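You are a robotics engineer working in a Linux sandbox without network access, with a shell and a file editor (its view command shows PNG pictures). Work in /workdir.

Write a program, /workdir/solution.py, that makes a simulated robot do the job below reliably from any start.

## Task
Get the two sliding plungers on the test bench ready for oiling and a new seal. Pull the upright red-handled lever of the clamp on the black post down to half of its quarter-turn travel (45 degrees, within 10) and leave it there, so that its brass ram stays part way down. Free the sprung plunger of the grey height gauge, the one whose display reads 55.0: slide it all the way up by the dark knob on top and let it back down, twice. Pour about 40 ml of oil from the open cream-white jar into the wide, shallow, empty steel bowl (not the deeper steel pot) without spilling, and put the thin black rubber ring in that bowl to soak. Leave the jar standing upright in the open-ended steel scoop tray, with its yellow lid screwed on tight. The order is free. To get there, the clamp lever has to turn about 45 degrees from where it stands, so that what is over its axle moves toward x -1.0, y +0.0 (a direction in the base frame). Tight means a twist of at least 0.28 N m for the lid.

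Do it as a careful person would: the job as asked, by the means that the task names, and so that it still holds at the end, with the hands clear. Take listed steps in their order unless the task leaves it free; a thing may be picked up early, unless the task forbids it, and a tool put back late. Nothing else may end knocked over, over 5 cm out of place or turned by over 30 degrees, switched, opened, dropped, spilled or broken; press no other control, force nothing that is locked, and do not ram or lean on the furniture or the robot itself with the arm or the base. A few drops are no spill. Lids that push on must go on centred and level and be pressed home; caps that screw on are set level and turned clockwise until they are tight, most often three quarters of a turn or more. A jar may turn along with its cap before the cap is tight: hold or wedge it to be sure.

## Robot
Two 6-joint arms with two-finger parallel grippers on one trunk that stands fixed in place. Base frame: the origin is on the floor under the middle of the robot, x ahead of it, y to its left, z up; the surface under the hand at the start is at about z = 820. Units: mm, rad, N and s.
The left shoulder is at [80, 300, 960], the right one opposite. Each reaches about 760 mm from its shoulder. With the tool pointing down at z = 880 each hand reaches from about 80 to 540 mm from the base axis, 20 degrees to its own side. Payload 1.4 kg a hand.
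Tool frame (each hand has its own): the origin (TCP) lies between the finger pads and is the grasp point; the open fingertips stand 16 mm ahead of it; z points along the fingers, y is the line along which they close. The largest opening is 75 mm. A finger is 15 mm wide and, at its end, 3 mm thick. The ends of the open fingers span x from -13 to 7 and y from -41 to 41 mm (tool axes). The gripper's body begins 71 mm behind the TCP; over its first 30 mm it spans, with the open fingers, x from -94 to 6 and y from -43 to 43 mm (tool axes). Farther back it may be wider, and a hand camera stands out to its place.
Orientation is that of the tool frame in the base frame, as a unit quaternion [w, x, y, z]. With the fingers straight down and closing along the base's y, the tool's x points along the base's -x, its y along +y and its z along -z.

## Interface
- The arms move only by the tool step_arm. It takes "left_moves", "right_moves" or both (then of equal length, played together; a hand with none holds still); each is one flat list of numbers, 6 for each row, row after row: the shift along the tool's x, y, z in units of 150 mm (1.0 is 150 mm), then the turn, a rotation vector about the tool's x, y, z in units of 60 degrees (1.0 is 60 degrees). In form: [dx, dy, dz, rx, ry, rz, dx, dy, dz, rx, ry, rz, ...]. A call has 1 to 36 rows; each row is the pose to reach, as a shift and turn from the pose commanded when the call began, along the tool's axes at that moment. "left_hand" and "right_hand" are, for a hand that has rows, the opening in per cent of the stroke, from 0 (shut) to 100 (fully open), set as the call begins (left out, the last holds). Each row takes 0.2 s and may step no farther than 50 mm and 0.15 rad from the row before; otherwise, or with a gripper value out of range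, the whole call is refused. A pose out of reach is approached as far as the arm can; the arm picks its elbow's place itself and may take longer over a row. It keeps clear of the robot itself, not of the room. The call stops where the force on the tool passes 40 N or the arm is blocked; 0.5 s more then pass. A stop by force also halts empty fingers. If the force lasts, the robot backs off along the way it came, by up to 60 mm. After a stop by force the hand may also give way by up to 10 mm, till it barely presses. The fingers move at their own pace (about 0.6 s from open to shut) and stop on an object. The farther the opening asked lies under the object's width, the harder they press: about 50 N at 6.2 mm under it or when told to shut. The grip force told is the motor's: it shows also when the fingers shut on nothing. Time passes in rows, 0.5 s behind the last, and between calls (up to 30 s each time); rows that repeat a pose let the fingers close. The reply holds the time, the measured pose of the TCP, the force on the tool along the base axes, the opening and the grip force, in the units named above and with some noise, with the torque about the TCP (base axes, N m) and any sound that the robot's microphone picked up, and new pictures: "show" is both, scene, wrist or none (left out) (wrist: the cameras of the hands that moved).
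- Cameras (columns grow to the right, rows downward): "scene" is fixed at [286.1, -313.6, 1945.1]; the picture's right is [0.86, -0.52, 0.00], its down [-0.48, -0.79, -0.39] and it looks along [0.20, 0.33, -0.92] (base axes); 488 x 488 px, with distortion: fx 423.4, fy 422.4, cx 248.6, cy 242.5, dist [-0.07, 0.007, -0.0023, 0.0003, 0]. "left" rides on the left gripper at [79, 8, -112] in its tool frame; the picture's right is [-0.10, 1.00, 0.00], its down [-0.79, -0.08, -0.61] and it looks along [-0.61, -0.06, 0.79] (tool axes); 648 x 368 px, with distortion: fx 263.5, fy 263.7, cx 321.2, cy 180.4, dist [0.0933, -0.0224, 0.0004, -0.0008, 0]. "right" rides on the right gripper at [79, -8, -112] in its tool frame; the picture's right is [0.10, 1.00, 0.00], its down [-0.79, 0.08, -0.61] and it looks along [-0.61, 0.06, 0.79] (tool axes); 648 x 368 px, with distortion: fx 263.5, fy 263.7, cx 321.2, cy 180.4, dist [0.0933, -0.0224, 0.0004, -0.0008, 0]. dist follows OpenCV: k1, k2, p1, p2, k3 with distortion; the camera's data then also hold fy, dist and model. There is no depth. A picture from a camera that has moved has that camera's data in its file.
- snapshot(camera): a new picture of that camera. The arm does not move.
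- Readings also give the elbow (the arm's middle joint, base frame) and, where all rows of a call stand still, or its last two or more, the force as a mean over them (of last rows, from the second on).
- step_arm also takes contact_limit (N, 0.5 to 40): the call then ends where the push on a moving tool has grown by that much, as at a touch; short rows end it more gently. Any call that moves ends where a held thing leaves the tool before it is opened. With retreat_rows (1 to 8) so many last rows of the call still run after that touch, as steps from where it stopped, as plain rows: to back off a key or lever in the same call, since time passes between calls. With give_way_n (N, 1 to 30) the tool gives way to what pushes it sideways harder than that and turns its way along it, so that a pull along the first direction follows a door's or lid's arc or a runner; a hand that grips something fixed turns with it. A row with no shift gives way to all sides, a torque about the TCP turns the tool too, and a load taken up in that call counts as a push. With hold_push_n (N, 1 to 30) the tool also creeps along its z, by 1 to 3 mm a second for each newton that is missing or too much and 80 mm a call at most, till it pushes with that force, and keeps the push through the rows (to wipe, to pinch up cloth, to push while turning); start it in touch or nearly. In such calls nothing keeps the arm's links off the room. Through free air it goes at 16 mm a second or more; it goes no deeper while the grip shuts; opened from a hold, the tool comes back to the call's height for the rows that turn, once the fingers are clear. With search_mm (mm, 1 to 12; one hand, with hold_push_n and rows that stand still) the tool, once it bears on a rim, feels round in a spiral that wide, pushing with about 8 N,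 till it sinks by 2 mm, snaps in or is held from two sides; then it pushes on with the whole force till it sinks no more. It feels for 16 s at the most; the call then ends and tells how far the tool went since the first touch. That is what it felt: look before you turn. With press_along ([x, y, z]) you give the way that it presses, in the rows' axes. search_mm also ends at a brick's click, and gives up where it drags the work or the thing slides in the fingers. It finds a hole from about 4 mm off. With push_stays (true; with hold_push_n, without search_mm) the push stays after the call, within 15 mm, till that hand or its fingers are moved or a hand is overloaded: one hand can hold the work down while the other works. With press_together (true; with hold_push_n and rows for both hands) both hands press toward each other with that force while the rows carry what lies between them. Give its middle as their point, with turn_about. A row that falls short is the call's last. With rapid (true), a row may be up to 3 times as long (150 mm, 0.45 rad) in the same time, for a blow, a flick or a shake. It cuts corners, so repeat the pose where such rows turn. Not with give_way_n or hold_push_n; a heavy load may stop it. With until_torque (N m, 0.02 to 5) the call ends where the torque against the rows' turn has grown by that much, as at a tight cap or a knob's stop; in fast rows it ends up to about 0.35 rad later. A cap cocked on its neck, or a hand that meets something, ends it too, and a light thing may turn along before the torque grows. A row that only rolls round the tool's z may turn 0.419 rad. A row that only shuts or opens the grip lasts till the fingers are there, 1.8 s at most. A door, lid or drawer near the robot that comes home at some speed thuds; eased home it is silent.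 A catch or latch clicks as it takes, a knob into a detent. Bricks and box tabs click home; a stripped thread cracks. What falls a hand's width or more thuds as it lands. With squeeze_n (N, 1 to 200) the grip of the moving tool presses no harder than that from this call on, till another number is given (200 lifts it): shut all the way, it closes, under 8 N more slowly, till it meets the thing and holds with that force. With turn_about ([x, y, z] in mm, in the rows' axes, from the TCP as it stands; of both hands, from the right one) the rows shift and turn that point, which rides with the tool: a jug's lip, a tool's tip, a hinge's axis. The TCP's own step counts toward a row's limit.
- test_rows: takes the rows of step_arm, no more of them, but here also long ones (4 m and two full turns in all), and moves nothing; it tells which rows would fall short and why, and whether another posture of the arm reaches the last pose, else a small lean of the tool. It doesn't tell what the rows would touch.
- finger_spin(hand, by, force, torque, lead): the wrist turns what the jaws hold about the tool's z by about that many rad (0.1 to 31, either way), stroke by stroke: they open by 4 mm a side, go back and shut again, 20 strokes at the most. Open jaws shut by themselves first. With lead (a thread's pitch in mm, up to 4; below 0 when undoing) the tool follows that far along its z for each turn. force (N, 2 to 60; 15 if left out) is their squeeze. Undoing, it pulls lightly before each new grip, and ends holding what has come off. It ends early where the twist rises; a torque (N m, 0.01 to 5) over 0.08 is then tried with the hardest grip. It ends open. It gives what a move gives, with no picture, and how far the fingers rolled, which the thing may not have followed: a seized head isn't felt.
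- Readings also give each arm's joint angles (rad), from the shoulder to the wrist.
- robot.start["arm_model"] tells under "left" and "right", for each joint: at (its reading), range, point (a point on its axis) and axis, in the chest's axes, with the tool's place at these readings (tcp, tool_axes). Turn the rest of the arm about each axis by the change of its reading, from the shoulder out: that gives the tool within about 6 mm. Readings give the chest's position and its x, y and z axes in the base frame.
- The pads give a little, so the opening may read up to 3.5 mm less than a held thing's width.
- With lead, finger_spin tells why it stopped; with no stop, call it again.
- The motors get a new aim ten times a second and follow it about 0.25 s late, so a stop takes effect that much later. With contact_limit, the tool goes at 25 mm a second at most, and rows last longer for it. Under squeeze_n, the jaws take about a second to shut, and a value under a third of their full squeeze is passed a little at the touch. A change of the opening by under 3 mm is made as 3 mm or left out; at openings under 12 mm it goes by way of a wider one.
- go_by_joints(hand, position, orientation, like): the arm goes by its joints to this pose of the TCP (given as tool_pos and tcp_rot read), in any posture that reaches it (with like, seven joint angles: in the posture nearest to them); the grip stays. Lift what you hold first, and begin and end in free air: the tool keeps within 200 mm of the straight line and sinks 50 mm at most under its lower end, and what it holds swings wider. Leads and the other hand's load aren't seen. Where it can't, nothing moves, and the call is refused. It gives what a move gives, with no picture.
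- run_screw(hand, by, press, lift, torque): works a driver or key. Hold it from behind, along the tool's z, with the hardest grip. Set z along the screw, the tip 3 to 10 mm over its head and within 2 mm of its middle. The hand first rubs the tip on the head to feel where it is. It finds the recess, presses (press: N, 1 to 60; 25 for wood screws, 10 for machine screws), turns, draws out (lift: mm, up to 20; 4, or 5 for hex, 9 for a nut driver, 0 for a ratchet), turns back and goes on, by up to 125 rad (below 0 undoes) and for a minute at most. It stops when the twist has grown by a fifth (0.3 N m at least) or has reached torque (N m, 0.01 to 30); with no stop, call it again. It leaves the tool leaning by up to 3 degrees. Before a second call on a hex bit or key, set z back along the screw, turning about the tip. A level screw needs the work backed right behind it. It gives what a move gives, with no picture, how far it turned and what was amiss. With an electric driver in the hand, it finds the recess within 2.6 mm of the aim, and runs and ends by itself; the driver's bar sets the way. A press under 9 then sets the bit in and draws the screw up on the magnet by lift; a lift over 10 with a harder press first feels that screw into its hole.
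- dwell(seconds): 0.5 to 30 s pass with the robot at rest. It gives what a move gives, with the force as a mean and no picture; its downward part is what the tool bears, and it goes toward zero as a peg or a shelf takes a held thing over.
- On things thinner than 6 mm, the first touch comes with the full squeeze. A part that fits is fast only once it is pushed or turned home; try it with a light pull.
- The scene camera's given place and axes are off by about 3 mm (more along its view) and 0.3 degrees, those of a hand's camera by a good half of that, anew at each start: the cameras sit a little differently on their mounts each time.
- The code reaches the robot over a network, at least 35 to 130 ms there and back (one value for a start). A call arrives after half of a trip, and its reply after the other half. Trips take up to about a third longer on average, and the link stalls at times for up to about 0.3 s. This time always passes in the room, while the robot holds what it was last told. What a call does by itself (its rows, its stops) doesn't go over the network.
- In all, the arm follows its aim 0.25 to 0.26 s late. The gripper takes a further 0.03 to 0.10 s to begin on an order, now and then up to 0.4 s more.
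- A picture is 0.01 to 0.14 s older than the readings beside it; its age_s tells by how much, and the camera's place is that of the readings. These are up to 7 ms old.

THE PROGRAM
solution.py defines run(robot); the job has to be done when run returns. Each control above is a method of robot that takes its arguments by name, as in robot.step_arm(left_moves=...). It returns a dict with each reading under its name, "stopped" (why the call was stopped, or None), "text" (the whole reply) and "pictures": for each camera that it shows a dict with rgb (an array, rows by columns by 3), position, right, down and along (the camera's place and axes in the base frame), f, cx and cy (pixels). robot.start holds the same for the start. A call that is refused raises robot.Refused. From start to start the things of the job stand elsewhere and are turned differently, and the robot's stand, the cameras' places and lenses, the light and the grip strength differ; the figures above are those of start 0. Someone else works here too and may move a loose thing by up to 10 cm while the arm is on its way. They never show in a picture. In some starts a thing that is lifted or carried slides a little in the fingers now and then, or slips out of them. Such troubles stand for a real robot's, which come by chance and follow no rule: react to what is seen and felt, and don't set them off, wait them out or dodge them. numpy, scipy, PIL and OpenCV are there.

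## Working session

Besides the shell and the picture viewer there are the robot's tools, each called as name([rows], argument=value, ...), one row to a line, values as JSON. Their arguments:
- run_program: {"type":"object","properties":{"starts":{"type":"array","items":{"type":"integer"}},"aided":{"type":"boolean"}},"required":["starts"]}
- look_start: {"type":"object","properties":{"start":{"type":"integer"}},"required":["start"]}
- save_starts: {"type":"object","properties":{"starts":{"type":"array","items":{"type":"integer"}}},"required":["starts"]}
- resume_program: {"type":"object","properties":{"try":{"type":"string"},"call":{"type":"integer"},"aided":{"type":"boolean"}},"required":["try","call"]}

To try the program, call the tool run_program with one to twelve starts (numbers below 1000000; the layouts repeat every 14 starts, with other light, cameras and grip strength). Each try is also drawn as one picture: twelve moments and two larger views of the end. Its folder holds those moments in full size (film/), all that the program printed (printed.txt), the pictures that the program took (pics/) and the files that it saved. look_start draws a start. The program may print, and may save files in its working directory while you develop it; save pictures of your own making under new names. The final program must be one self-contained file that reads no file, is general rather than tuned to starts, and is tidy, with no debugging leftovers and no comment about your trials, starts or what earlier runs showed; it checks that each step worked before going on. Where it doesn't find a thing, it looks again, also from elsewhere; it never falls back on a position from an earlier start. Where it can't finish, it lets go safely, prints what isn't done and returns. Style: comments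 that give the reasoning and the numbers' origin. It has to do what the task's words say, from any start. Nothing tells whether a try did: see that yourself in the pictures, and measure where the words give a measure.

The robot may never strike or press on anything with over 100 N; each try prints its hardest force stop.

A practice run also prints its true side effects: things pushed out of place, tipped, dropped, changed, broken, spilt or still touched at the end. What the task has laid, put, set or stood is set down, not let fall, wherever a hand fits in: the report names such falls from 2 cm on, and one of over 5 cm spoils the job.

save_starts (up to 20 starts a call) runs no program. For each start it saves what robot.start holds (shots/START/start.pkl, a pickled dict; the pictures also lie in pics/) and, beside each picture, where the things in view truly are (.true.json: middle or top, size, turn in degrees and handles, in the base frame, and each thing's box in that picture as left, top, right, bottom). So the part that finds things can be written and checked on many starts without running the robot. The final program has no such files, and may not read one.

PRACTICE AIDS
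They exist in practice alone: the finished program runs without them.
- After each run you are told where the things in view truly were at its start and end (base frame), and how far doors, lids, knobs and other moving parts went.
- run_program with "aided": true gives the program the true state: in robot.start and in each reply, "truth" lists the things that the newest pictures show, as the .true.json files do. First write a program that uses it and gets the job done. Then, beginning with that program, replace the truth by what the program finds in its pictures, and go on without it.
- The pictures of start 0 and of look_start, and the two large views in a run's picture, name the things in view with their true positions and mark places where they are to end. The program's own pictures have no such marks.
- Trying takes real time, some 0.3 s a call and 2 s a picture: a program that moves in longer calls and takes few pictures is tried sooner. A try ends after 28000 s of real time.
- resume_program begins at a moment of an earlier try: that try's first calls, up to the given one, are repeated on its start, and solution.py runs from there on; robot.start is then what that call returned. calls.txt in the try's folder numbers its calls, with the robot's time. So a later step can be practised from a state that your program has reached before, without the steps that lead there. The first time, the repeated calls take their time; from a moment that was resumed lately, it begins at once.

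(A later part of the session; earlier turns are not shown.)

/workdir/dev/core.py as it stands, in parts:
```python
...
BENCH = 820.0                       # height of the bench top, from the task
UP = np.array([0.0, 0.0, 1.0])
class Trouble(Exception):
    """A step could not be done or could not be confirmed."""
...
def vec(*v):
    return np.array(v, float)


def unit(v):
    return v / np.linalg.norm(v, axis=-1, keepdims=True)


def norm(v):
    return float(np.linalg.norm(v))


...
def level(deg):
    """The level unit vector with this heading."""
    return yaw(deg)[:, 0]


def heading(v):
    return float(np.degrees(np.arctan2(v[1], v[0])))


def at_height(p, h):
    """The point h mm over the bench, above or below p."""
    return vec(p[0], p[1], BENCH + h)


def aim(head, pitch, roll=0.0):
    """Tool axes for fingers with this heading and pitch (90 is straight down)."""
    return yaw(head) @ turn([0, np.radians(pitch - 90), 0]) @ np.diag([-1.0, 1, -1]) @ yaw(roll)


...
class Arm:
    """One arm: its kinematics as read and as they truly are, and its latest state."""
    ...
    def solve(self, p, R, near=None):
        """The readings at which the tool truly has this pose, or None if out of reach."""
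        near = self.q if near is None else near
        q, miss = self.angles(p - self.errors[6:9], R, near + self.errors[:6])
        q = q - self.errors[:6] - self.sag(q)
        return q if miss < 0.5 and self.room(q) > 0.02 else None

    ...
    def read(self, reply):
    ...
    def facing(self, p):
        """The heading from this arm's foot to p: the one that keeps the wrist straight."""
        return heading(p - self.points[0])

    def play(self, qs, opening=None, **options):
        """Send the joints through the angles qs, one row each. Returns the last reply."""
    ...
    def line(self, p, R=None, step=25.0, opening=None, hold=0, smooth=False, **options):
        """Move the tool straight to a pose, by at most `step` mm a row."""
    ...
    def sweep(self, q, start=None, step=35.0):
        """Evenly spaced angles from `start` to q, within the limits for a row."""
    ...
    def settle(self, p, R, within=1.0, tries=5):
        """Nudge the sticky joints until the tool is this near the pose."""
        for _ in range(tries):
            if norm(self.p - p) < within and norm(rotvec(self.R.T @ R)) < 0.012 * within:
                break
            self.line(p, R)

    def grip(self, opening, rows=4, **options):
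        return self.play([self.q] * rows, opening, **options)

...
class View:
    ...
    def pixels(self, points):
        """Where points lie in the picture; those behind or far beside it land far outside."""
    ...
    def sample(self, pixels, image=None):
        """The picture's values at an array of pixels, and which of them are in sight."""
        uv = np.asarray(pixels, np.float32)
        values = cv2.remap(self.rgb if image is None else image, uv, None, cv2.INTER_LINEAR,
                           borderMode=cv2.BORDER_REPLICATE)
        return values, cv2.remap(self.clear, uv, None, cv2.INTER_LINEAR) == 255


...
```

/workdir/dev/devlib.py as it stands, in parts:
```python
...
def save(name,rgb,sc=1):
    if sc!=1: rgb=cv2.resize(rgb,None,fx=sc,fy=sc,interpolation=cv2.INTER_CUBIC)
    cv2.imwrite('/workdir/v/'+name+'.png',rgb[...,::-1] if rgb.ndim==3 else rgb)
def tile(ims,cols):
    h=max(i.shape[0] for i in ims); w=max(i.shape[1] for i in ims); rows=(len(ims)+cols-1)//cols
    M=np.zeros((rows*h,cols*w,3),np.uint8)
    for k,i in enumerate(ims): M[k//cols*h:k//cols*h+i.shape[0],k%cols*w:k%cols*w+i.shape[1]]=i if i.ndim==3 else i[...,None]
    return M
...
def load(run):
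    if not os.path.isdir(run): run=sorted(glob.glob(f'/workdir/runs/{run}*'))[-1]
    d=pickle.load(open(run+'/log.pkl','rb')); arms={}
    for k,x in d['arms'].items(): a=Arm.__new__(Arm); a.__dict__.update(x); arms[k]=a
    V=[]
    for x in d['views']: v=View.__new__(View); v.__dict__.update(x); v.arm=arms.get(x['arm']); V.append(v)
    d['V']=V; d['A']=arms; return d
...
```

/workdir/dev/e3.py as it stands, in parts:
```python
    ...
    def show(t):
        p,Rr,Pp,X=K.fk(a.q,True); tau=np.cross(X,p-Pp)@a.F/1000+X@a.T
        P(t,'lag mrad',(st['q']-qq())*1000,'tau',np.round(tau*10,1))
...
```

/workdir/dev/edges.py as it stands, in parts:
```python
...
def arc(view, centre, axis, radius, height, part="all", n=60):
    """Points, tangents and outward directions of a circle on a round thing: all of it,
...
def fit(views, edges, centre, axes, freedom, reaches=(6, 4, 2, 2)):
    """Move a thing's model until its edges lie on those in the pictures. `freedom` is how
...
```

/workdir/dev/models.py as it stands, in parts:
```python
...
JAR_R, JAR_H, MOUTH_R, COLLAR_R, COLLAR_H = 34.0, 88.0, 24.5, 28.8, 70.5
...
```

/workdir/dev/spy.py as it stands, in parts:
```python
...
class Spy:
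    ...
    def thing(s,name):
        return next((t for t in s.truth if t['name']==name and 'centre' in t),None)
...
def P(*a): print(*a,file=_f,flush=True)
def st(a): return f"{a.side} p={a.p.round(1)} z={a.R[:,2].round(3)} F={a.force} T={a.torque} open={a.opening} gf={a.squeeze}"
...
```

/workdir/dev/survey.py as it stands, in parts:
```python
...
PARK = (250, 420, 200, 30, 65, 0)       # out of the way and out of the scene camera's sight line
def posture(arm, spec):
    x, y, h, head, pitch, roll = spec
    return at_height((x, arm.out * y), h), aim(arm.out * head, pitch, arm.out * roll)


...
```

View /workdir/v/a.png

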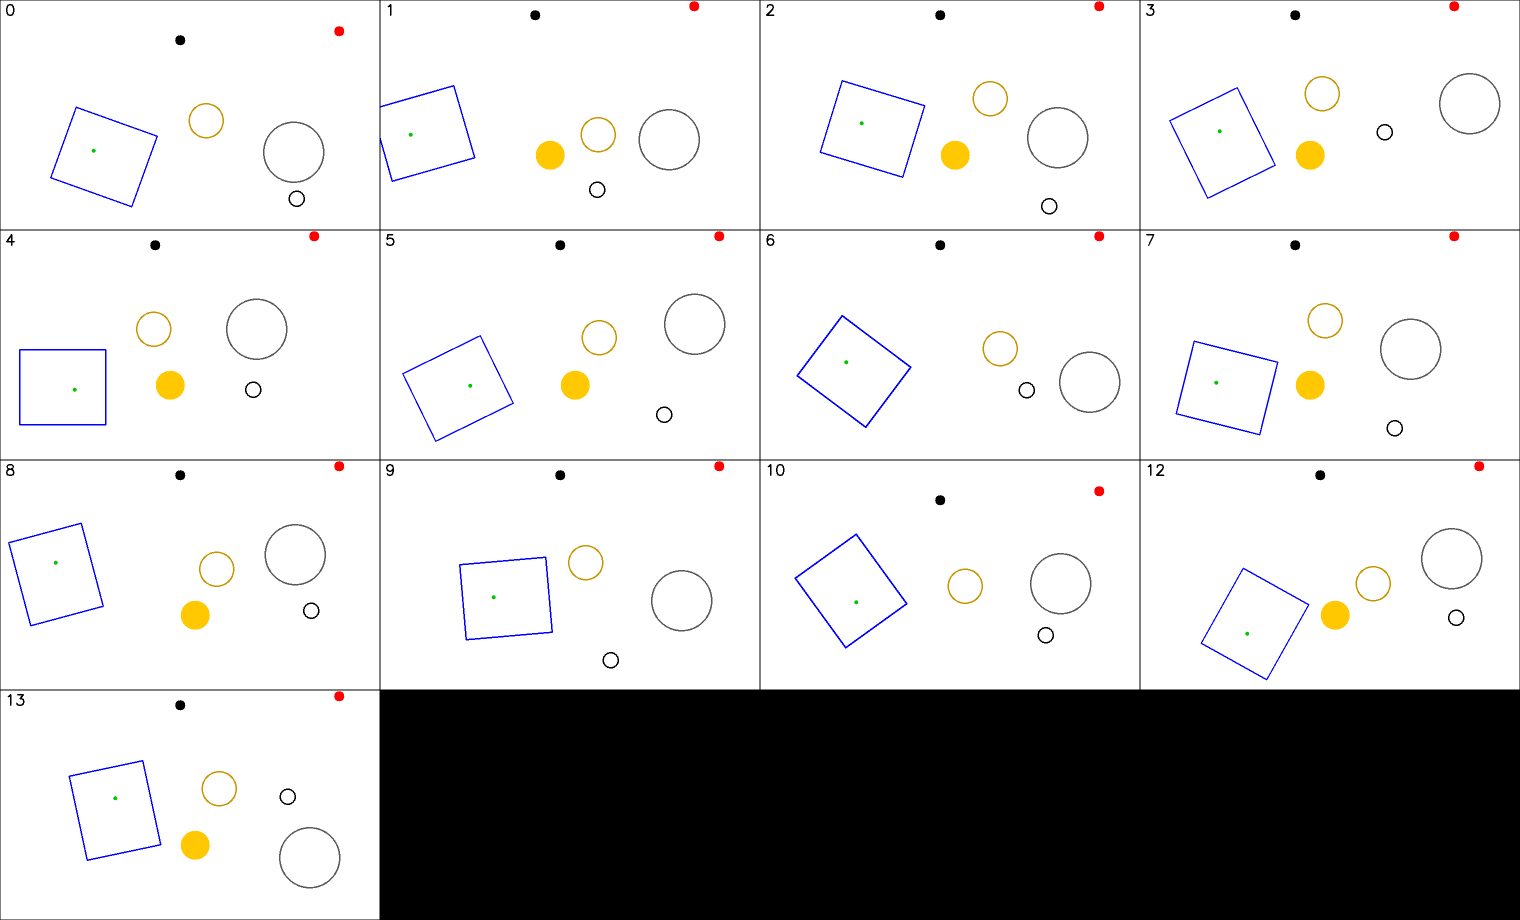

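```bash
cd /workdir/dev; cat >> spy.py <<'E'
def resumed(robot,run):
    import glob
    d=_pk.load(open(sorted(glob.glob(f'/workdir/runs/{run}*'))[-1]+'/log.pkl','rb')); A=[]
    for k in ('left','right'):
        a=Arm.__new__(Arm); a.__dict__.update(d['arms'][k]); a.robot=robot; a.lean=np.zeros(6); a.read(robot.start); A.append(a)
    return A[0],A[1],{t['name']:t for t in d['truth0'] if 'centre' in t}
E
grep -n "" /workdir/runs/006_start7/calls.txt | sed -n '30,44p' | cut -c1-150
cat > e5.py <<'E'
FLAT=vec(8,8,.01,.01,.01,.01)
@spied
def run(robot):
    L,R,T=resumed(robot,'006'); C=lambda n:at_height(T[n]['centre'],0)
    def go(a,p,Rr):
        q=a.solve(p,Rr)
        if q is None: P('NO REACH',p); raise Trouble('reach')
        a.play(a.sweep(q))
    def look(a,tag): robot.tag=tag; return a.look()
    def jt():
        t=robot.thing('assembly oil jar'); return t
    jar=C('assembly oil jar')+[3,2,0]
    go(L,vec(330,200,1000),aim(-20,70))
    Rr=aim(L.facing(jar),55)
    for back in (130,70):
        p=jar+42*UP-back*Rr[:,2]; L.line(p,Rr); L.settle(p,Rr); v=look(L,'pre')
        j,_,sh,n=fit([v],jar_edges,jar,np.eye(3),vec(8,8,3,.01,.01,.01)); P('jar',j,sh,n,L.p-p); jar=j
    g=jar+42*UP; L.line(g-20*Rr[:,2],Rr,step=12); L.line(g,Rr,step=6); P(st(L),L.p-g); look(L,'around')
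    L.grip(0); P(st(L)); v=look(L,'held'); P(jt())
    L.line(L.p+UP*30,step=8,smooth=True); P(st(L)); v=look(L,'lifted'); P(jt())
    j,ax,sh,n=fit([v],jar_edges,L.p-42*UP,np.eye(3),vec(5,5,5,4,4,.01)); P('in hand',j-L.p,ax[:,2],sh,n)
    W=vec(310,0,BENCH); R2=aim(L.facing(W),55)
    L.line(W+72*UP,R2,step=20,smooth=True); P(st(L))
    L.line(W+50*UP,R2,step=8); r=L.line(W+34*UP,R2,step=2,contact_limit=5); P(r['stopped'],st(L))
    L.grip(75); L.line(L.p-90*R2[:,2],step=12); v=look(L,'set'); P(jt())
    jar,_,sh,n=fit([v],jar_edges,W,np.eye(3),FLAT); P('jar',jar,sh,n)
    # look in
    for off in (15,25,35):
        hd=L.facing(jar); Rr=aim(hd,88); d=level(hd)*np.sin(np.radians(off))-UP*np.cos(np.radians(off))
        p=jar+88*UP-d*175-Rr@L.eye
        if L.solve(p,Rr) is None: P('no',off); continue
        L.line(p,Rr); look(L,f'in{off}')
    go(L,*posture(L,PARK))
    # right top grasp
    go(R,vec(330,-200,1000),aim(20,70))
    Rr=aim(R.facing(jar),90)
    for back in (110,70):
        p=jar+42*UP-back*Rr[:,2]; R.line(p,Rr); R.settle(p,Rr); v=look(R,'pre')
        j,_,sh,n=fit([v],jar_edges,jar,np.eye(3),vec(8,8,3,.01,.01,.01)); P('jar',j,sh,n,R.p-p); jar=j
    g=jar+42*UP; R.line(g-20*Rr[:,2],Rr,step=12); R.line(g,Rr,step=6); P(st(R),R.p-g)
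    R.grip(0); P(st(R)); look(R,'held')
    R.line(R.p+UP*80,step=12,smooth=True); P(st(R)); v=look(R,'lifted'); P(jt())
    j,ax,sh,n=fit([v],jar_edges,R.p-42*UP,np.eye(3),vec(5,5,5,4,4,.01)); P('in hand',R.R.T@(j-R.p),R.R.T@ax[:,2],sh,n)
    lip=R.R.T@(j+JAR_H*ax[:,2]-R.p)+[24.5,0,0]
    bowl=C('weighing bowl')+[4,2,0]; hd=R.facing(bowl); spot=bowl-10*level(hd)
    def pose(tilt):
        Rr=aim(hd,90-tilt); H=max(110,66+88*np.cos(np.radians(tilt))+9.5*np.sin(np.radians(tilt))) if tilt<60 else 118
        return spot+H*UP-Rr@lip,Rr
    R.line(*pose(25),step=15,smooth=True)
    # left watches
    Rw=aim(L.facing(bowl),55); go(L,vec(330,200,1000),aim(-20,70)); go(L,bowl-level(L.facing(bowl))*170+170*UP,Rw)
    for tilt in range(35,81,5):
        R.line(*pose(tilt),step=3,hold=8); look(R,f'tilt{tilt}'); look(L,f'tilt{tilt}'); P(tilt,90-np.degrees(np.arcsin(-R.R[2,2])),jt(),robot.last.get('text','')[-200:])
    R.line(*pose(25),step=10,smooth=True); look(L,'after')
    P(robot.truth)
E
cat core.py edges.py models.py survey.py spy.py e5.py > ../solution.py
```

```text
30:30 41.3 s step_arm
31:31 41.4 s snapshot
32:32 43.3 s step_arm
33:33 43.4 s snapshot
34:34 45.6 s step_arm
35:35 45.7 s snapshot
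36:36 47.5 s step_arm
37:37 47.6 s snapshot
38:38 63.2 s step_arm
39:39 64.0 s step_arm
40:40 64.8 s step_arm
41:41 64.9 s snapshot
42:42 66.5 s step_arm
43:43 67.3 s step_arm
44:44 68.1 s step_arm
```

resume_program(try="006_start7", call=36, aided=true)

```text
start 7: the program ran to its end; ended at 152 s after 82 calls; force stops 0; side effects: oil jar is still touched; picture: runs/008_start7/film.png
truly, at the start (base frame, mm): clamp lever middle [688.0, -208.0, 1068.0], turned to 0.0 degrees (shut 0.0, open 90.0); gauge lifting knob middle [670.0, 110.0, 1030.0], slid to -0.0 (shut 0.0, open 40.0); rubber o-ring middle [304.0, -89.0, 822.0], turned 153.0 degrees; weigh bowl top [462.0, -121.0, 824.0], turned -54.0 degrees; assembly oil jar middle [519.0, 50.0, 864.0], turned -132.0 degrees; weighing bowl middle [462.0, -121.0, 848.0], turned -54.0 degrees; steel scoop tray top [395.0, 268.0, 822.0], turned 76.0 degrees; steel scoop tray middle [384.0, 246.0, 855.0], turned 76.0 degrees; lid middle [390.0, 80.0, 827.0], turned -180.0 degrees; dust cap middle [628.0, 386.0, 889.0], turned -180.0 degrees; capped sample valve middle [628.0, 386.0, 862.0], turned -180.0 degrees; water pot middle [650.0, -330.0, 865.0], turned 180.0 degrees; tally button middle [650.0, 242.0, 880.0], slid to -0.0 (shut 0.0, open 4.0); dust cap middle [628.0, 434.0, 889.0], turned -180.0 degrees; capped sample valve middle [628.0, 434.0, 862.0], turned -180.0 degrees; tally zero button middle [650.0, 215.0, 880.0], slid to -0.0 (shut 0.0, open 4.0)
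truly, at the end (base frame, mm): clamp lever middle [688.0, -208.0, 1068.0], turned to 0.0 degrees (shut 0.0, open 90.0); gauge lifting knob middle [670.0, 110.0, 1030.0], slid to -0.0 (shut 0.0, open 40.0); rubber o-ring middle [304.0, -89.0, 822.0], turned 153.0 degrees; weigh bowl top [462.0, -121.0, 824.0], turned -54.0 degrees; assembly oil jar middle [494.0, -107.0, 947.0], turned -177.0 degrees; weighing bowl middle [462.0, -121.0, 848.0], turned -54.0 degrees; steel scoop tray top [395.0, 268.0, 822.0], turned 76.0 degrees; marker cap middle [623.0, -60.0, 830.0], turned -10.0 degrees; sprung seal head middle [660.0, -180.0, 929.0], slid to -0.0 (shut 0.0, open 5.0); clamp ram middle [660.0, -180.0, 982.0], slid to 0.0 (shut 0.0, open 33.0); lid middle [390.0, 80.0, 827.0], turned -180.0 degrees; marker pen middle [632.0, -10.0, 829.0], turned -10.0 degrees; water pot middle [650.0, -330.0, 865.0], turned 180.0 degrees; steel scoop tray middle [384.0, 246.0, 855.0], turned 76.0 degrees; test button middle [820.0, -90.0, 862.0], slid to -0.0 (shut 0.0, open 4.0); tester power switch middle [817.0, -25.0, 862.0], turned to 0.0 degrees (shut 0.0, open 60.0)
truly, parts that move: clamp lever turns from 0 (shut) to 90 (open) degrees: 0 at the start, 0 to 0 on the way, 0 at the end; gauge lifting knob slides from 0 (shut) to 40 (open) mm: -0 at the start, -0 to -0 on the way, -0 at the end; tally button slides from 0 (shut) to 4 (open) mm: -0 at the start, -0 to -0 on the way, -0 at the end; tally zero button slides from 0 (shut) to 4 (open) mm: -0 at the start, -0 to -0 on the way, -0 at the end; clamp ram slides from 0 (shut) to 33 (open) mm: 0 at the start, 0 to 0 on the way, 0 at the end; sprung seal head slides from 0 (shut) to 5 (open) mm: -0 at the start, -0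 to -0 on the way, -0 at the end; tester power switch turns from 0 (shut) to 60 (open) degrees: 0 at the start, 0 to 0 on the way, 0 at the end; test button slides from 0 (shut) to 4 (open) mm: -0 at the start, -0 to -0 on the way, -0 at the end
```

```bash
cd /workdir/dev; cut -c1-420 ../runs/008_start7/out.txt | head -40; cat > show.py <<'E'
from devlib import *
# show.py run pattern [cols] [side]
import re
d=load(sys.argv[1]); ims=[]
for i,v in enumerate(d['V']):
    if re.search(sys.argv[2],v.tag+'/'+(v.arm.side if v.arm else 'scene')):
        im=np.ascontiguousarray(v.rgb[::-1,::-1][90:,104:-104] if v.arm else v.rgb); cv2.putText(im,f'{i} {v.tag}',(3,14),0,.5,(0,255,0)); ims.append(im)
save('a',tile(ims,int(sys.argv[3]) if len(sys.argv)>3 else 4))
E
python3 show.py 008 '^(pre|aro|held|lif|set|in)'
```

```text
jar [521.49  52.48 819.6 ] 0.7991264462471008 111 [0.84 0.66 1.71]
jar [520.15  51.62 819.63] 0.7536059617996216 111 [-0.03 -0.23  0.29]
left p=[521.   52.4 861.9] z=[ 0.51 -0.27 -0.82] F=[-6.2  2.  -0.1] T=[ 0.03 -0.03  0.06] open=75.0 gf=0.0 [0.9  0.77 0.31]
left p=[522.   52.2 862.1] z=[ 0.51 -0.27 -0.82] F=[-4.61  2.31  0.16] T=[-0.08 -0.04 -0.01] open=65.0 gf=60.0
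{'name': 'assembly oil jar', 'centre': [519.0, 50.0, 864.0], 'size': [68.0, 68.0, 88.0], 'yaw': -132.0, 'tilt': 0, 'foot_top_z': [820.0, 908.0]}
left p=[516.   56.2 877.8] z=[ 0.48 -0.26 -0.84] F=[ 0.6 -0.4 -3.1] T=[-0.01 -0.07  0.02] open=65.0 gf=60.0
{'name': 'assembly oil jar', 'centre': [513.0, 53.0, 879.0], 'size': [68.0, 68.0, 88.0], 'yaw': -132.0, 'tilt': 2, 'foot_top_z': [833.0, 924.0]}
in hand [ -2.39   1.28 -40.92] [ 0.02 -0.    1.  ] 0.8057383298873901 30
left p=[313.1  -0.4 891. ] z=[ 0.38 -0.44 -0.81] F=[ 1.7 -1.8 -1.5] T=[ 0.02 -0.02  0.02] open=65.0 gf=59.9
stopped in row 8 (left hand): the force on the tool changed by as much as was asked; the commanded pose now lies on the row's line, as far along as the tool got left p=[312.1  -1.8 864.5] z=[ 0.37 -0.45 -0.81] F=[ 0.   0.5 -0.2] T=[0.   0.   0.07] open=65.0 gf=60.1
{'name': 'assembly oil jar', 'centre': [309.0, -3.0, 864.0], 'size': [68.0, 68.0, 88.0], 'yaw': -154.0, 'tilt': 0, 'foot_top_z': [820.0, 908.0]}
jar [313.07  -3.16 820.  ] 0.8271702527999878 111
no 15
jar [312.75  -2.4  821.77] 0.2399589866399765 107 [0.42 1.4  0.23]
jar [312.35   0.52 822.76] 0.34632307291030884 108 [ 0.08 -0.45 -0.78]
right p=[312.9  -0.7 864.6] z=[ 0.01 -0.   -1.  ] F=[0.3 0.  1.5] T=[-0.02  0.03 -0.04] open=75.0 gf=0.1 [ 0.6  -1.17 -0.19]
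right p=[313.2  -0.7 864. ] z=[ 0. -0. -1.] F=[1.76 1.9  2.4 ] T=[-0.01  0.08 -0.03] open=66.5 gf=59.7
right p=[314.3  -0.5 937.5] z=[-0.   -0.01 -1.  ] F=[-1.5 -1.3 -2.9] T=[ 0.04 -0.02  0.03] open=65.7 gf=55.1
{'name': 'assembly oil jar', 'centre': [312.0, -3.0, 937.0], 'size': [68.0, 68.0, 88.0], 'yaw': -149.0, 'tilt': 1, 'foot_top_z': [892.0, 981.0]}
in hand [-0.14  1.62 40.48] [ 0.01 -0.01 -1.  ] 0.8795710206031799 42
35 34.25939859914927 {'name': 'assembly oil jar', 'centre': [495.0, -110.0, 937.0], 'size': [68.0, 68.0, 88.0], 'yaw': -178.0, 'tilt': 34, 'foot_top_z': [876.0, 997.0]} taken
40 39.91453377197063 {'name': 'assembly oil jar', 'centre': [497.0, -106.0, 940.0], 'size': [68.0, 68.0, 88.0], 'yaw': 180.0, 'tilt': 40, 'foot_top_z': [878.0, 1001.0]} taken
45 44.859331942077944 {'name': 'assembly oil jar', 'centre': [500.0, -107.0, 940.0], 'size': [68.0, 68.0, 88.0], 'yaw': 179.0, 'tilt': 45, 'foot_top_z': [879.0, 1002.0]} taken
50 49.512832829687305 {'name': 'assembly oil jar', 'centre': [500.0, -106.0, 939.0], 'size': [68.0, 68.0, 88.0], 'yaw': 177.0, 'tilt': 49, 'foot_top_z': [877.0, 1000.0]} taken
55 54.88989714446489 {'name': 'assembly oil jar', 'centre': [501.0, -106.0, 937.0], 'size': [68.0, 68.0, 88.0], 'yaw': 175.0, 'tilt': 55, 'foot_top_z': [877.0, 997.0]} taken
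60 60.000575855304966 {'name': 'assembly oil jar', 'centre': [502.0, -105.0, 937.0], 'size': [68.0, 68.0, 88.0], 'yaw': 170.0, 'tilt': 60, 'foot_top_z': [878.0, 996.0]} taken
65 64.80013451974453 {'name': 'assembly oil jar', 'centre': [501.0, -106.0, 939.0], 'size': [68.0, 68.0, 88.0], 'yaw': 167.0, 'tilt': 65, 'foot_top_z': [882.0, 997.0]} taken
70 70.0070143964852 {'name': 'assembly oil jar', 'centre': [500.0, -105.0, 945.0], 'size': [68.0, 68.0, 88.0], 'yaw': 160.0, 'tilt': 70, 'foot_top_z': [889.0, 1000.0]} taken
75 75.51969260741906 {'name': 'assembly oil jar', 'centre': [502.0, -107.0, 953.0], 'size': [68.0, 68.0, 88.0], 'yaw': 151.0, 'tilt': 75, 'foot_top_z': [901.0, 1006.0]} taken
80 80.46573878611024 {'name': 'assembly oil jar', 'centre': [499.0, -106.0, 956.0], 'size': [68.0, 68.0, 88.0], 'yaw': 141.0, 'tilt': 80, 'foot_top_z': [906.0, 1006.0]} taken
[{'name': 'clamp lever', 'centre': [688.0, -208.0, 1068.0], 'handles': [[688.0, -209.0, 1108.0]], 'moves': 'turns', 'axis': [0.0, -1.0, 0.0], 'pivot': [688.0, -194.0, 1003.0], 'now': 0.0, 'shut_open': [0.0, 90.0]}, {'name': 'gauge lifting knob', 'centre': [670.0, 110.0, 1030.0], 'handles': [[670.0, 110.0, 1069.0]], 'moves': 'slides', 'axis': [0.0, 0.0, 1.0], 'now': -0.0, 'shut_open': [0.0, 40.0]}, {'name': 'rubber o-
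```

View /workdir/v/a.png

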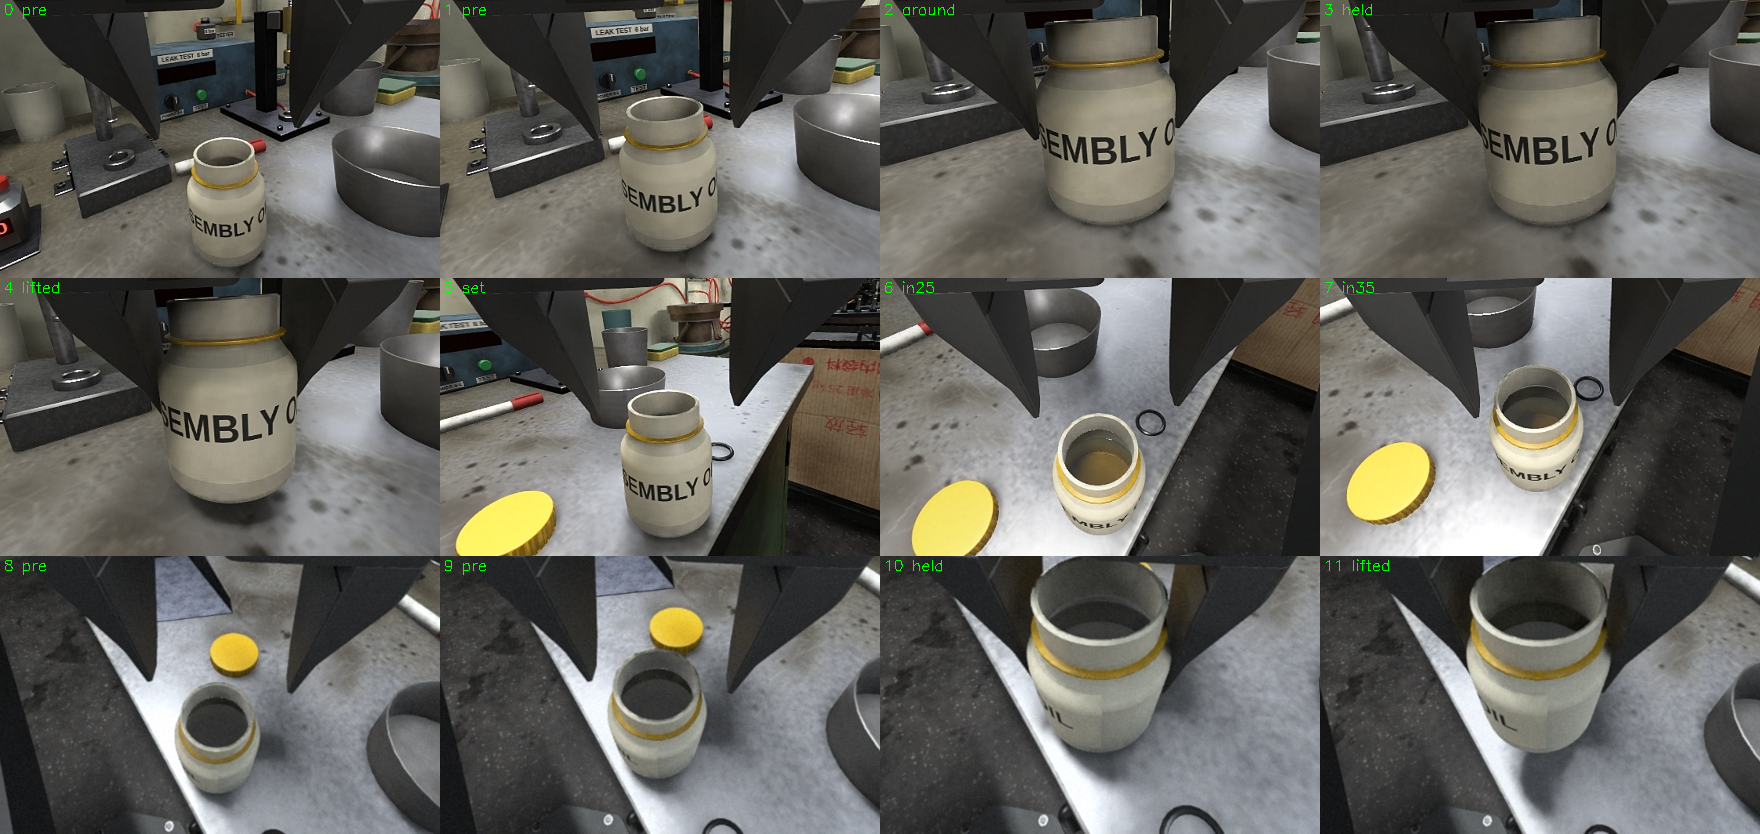

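```bash
cd /workdir/dev; python3 show.py 008 '^(tilt(45|55|6|7|8).*|after)' 4
```

```text
(no output)
```

View /workdir/v/a.png

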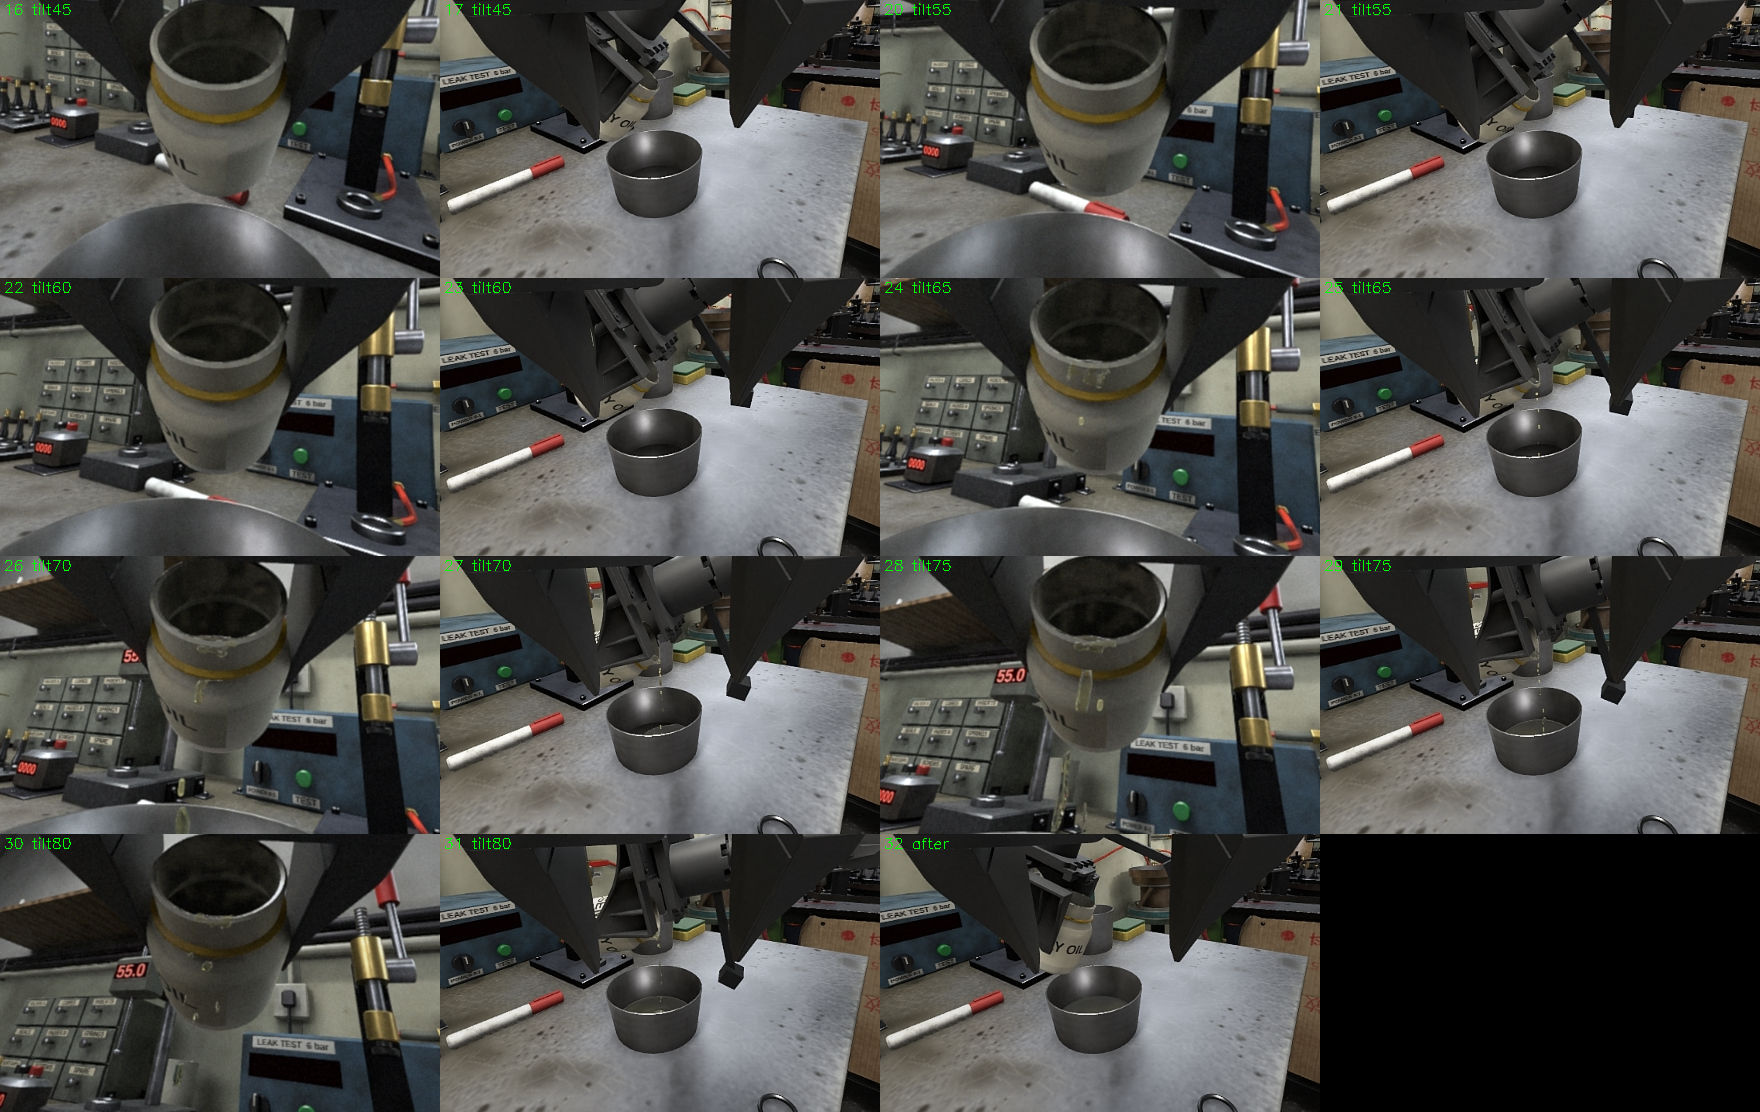

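```bash
cd /workdir/dev; cat > t13.py <<'E'
from devlib import *
exec(open('models.py').read())
d=load('008'); V=d['V']; ims=[]
for i in (6,7,8):
    v=V[i]; j,_,sh,n=fit([v],jar_edges,vec(313,-3,820),np.eye(3),vec(8,8,3,.01,.01,.01)); print(j,sh)
    c=v.pixels(j+88*UP)[0].astype(int); ims.append(cv2.resize(v.rgb[c[1]-50:c[1]+50,c[0]-50:c[0]+50][::-1,::-1],None,fx=6,fy=6,interpolation=cv2.INTER_CUBIC))
for i in (23,27,32):
    v=V[i]; c=v.pixels(vec(464,-120,850))[0].astype(int); im=v.rgb[c[1]-50:c[1]+50,c[0]-50:c[0]+50][::-1,::-1]; im=(255*np.clip(im/160.,0,1)**.7).astype(np.uint8); ims.append(cv2.resize(im,None,fx=6,fy=6,interpolation=cv2.INTER_CUBIC))
save('a',tile(ims,3))
E
python3 t13.py
```

```text
[311.57  -2.89 819.12] 0.7824522852897644
[311.46  -2.64 820.14] 0.7099649310112
[312.8   -2.43 821.62] 0.23951095342636108
```

View /workdir/v/a.png

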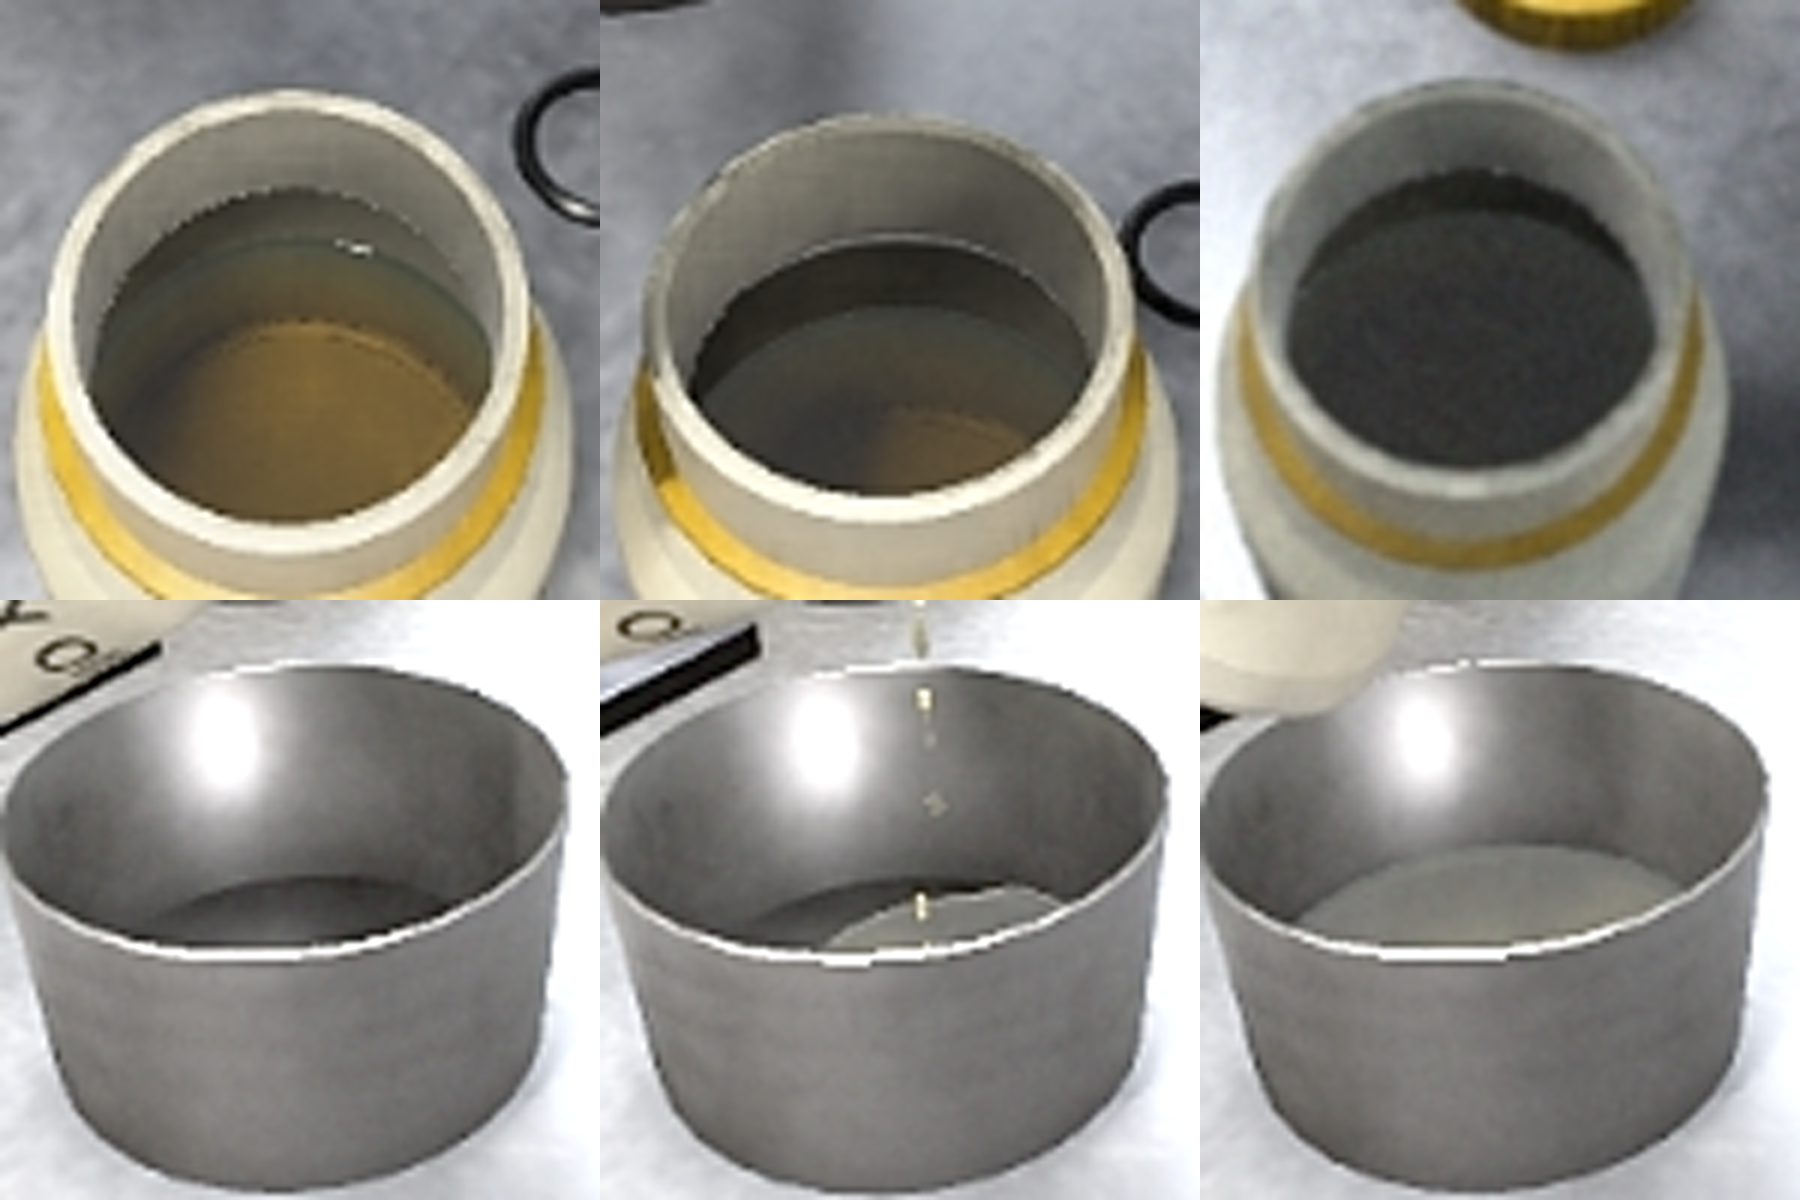

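```bash
cd /workdir/dev; cat > t14.py <<'E'
from devlib import *
import matplotlib; matplotlib.use('Agg'); import matplotlib.pyplot as plt
exec(open('models.py').read())
d=load('008'); V=d['V']
fig,ax=plt.subplots(2,3,figsize=(18,10)); ax=ax.ravel()
def prof(v,foot,r,hs,span=30,rim=(23,88)):
    hd=heading(foot-v.o); a=np.radians(hd+np.linspace(-span,span,25)); r=np.broadcast_to(r,hs.shape)
    G=foot+np.stack([r[:,None]*np.cos(a),r[:,None]*np.sin(a),hs[:,None]+0*a],-1)
    rgb,_=v.sample(v.pixels(G)); return rgb.astype(float).mean(1)
hs=np.arange(0,70,.25)
for k,i in enumerate((6,7,8,9)):
    v=V[i]
    def E(view,foot,axes): return [(arc(view,foot,UP,MOUTH_R,JAR_H),'grey','bright'),(arc(view,foot,UP,27.5,COLLAR_H,'near'),'yellow','bright')]
    j,_,sh,n=fit([v],E,vec(312,-3,820),np.eye(3),vec(8,8,3,.01,.01,.01)); print(i,j,sh,'off',np.degrees(np.arccos(unit(v.o-j-88*UP)[2])),norm(v.o-j-88*UP))
    p=prof(v,j,31.5,hs)
    for c,col in enumerate('rgb'): ax[k].plot(hs,p[:,c],col)
    ax[k].grid(); ax[k].set_ylim(20,130)
hs=np.arange(-8,25,.25)
for i in (21,23,25,27,29,31,32):
    v=V[i]; b,_,sh,n=fit([v],bowl_edges,vec(464,-120,820),np.eye(3),vec(8,8,3,.01,.01,.01)); print(i,b,sh)
    p=prof(v,b,52.5,hs,12); ax[4].plot(hs,p.mean(1),label=v.tag)
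ax[4].legend(); ax[4].grid()
plt.tight_layout(); plt.savefig('/workdir/v/a.png',dpi=80)
E
python3 t14.py
```

```text
Traceback (most recent call last):
  File "/workdir/dev/t14.py", line 2, in <module>
    import matplotlib; matplotlib.use('Agg'); import matplotlib.pyplot as plt
    ^^^^^^^^^^^^^^^^^
ModuleNotFoundError: No module named 'matplotlib'
```

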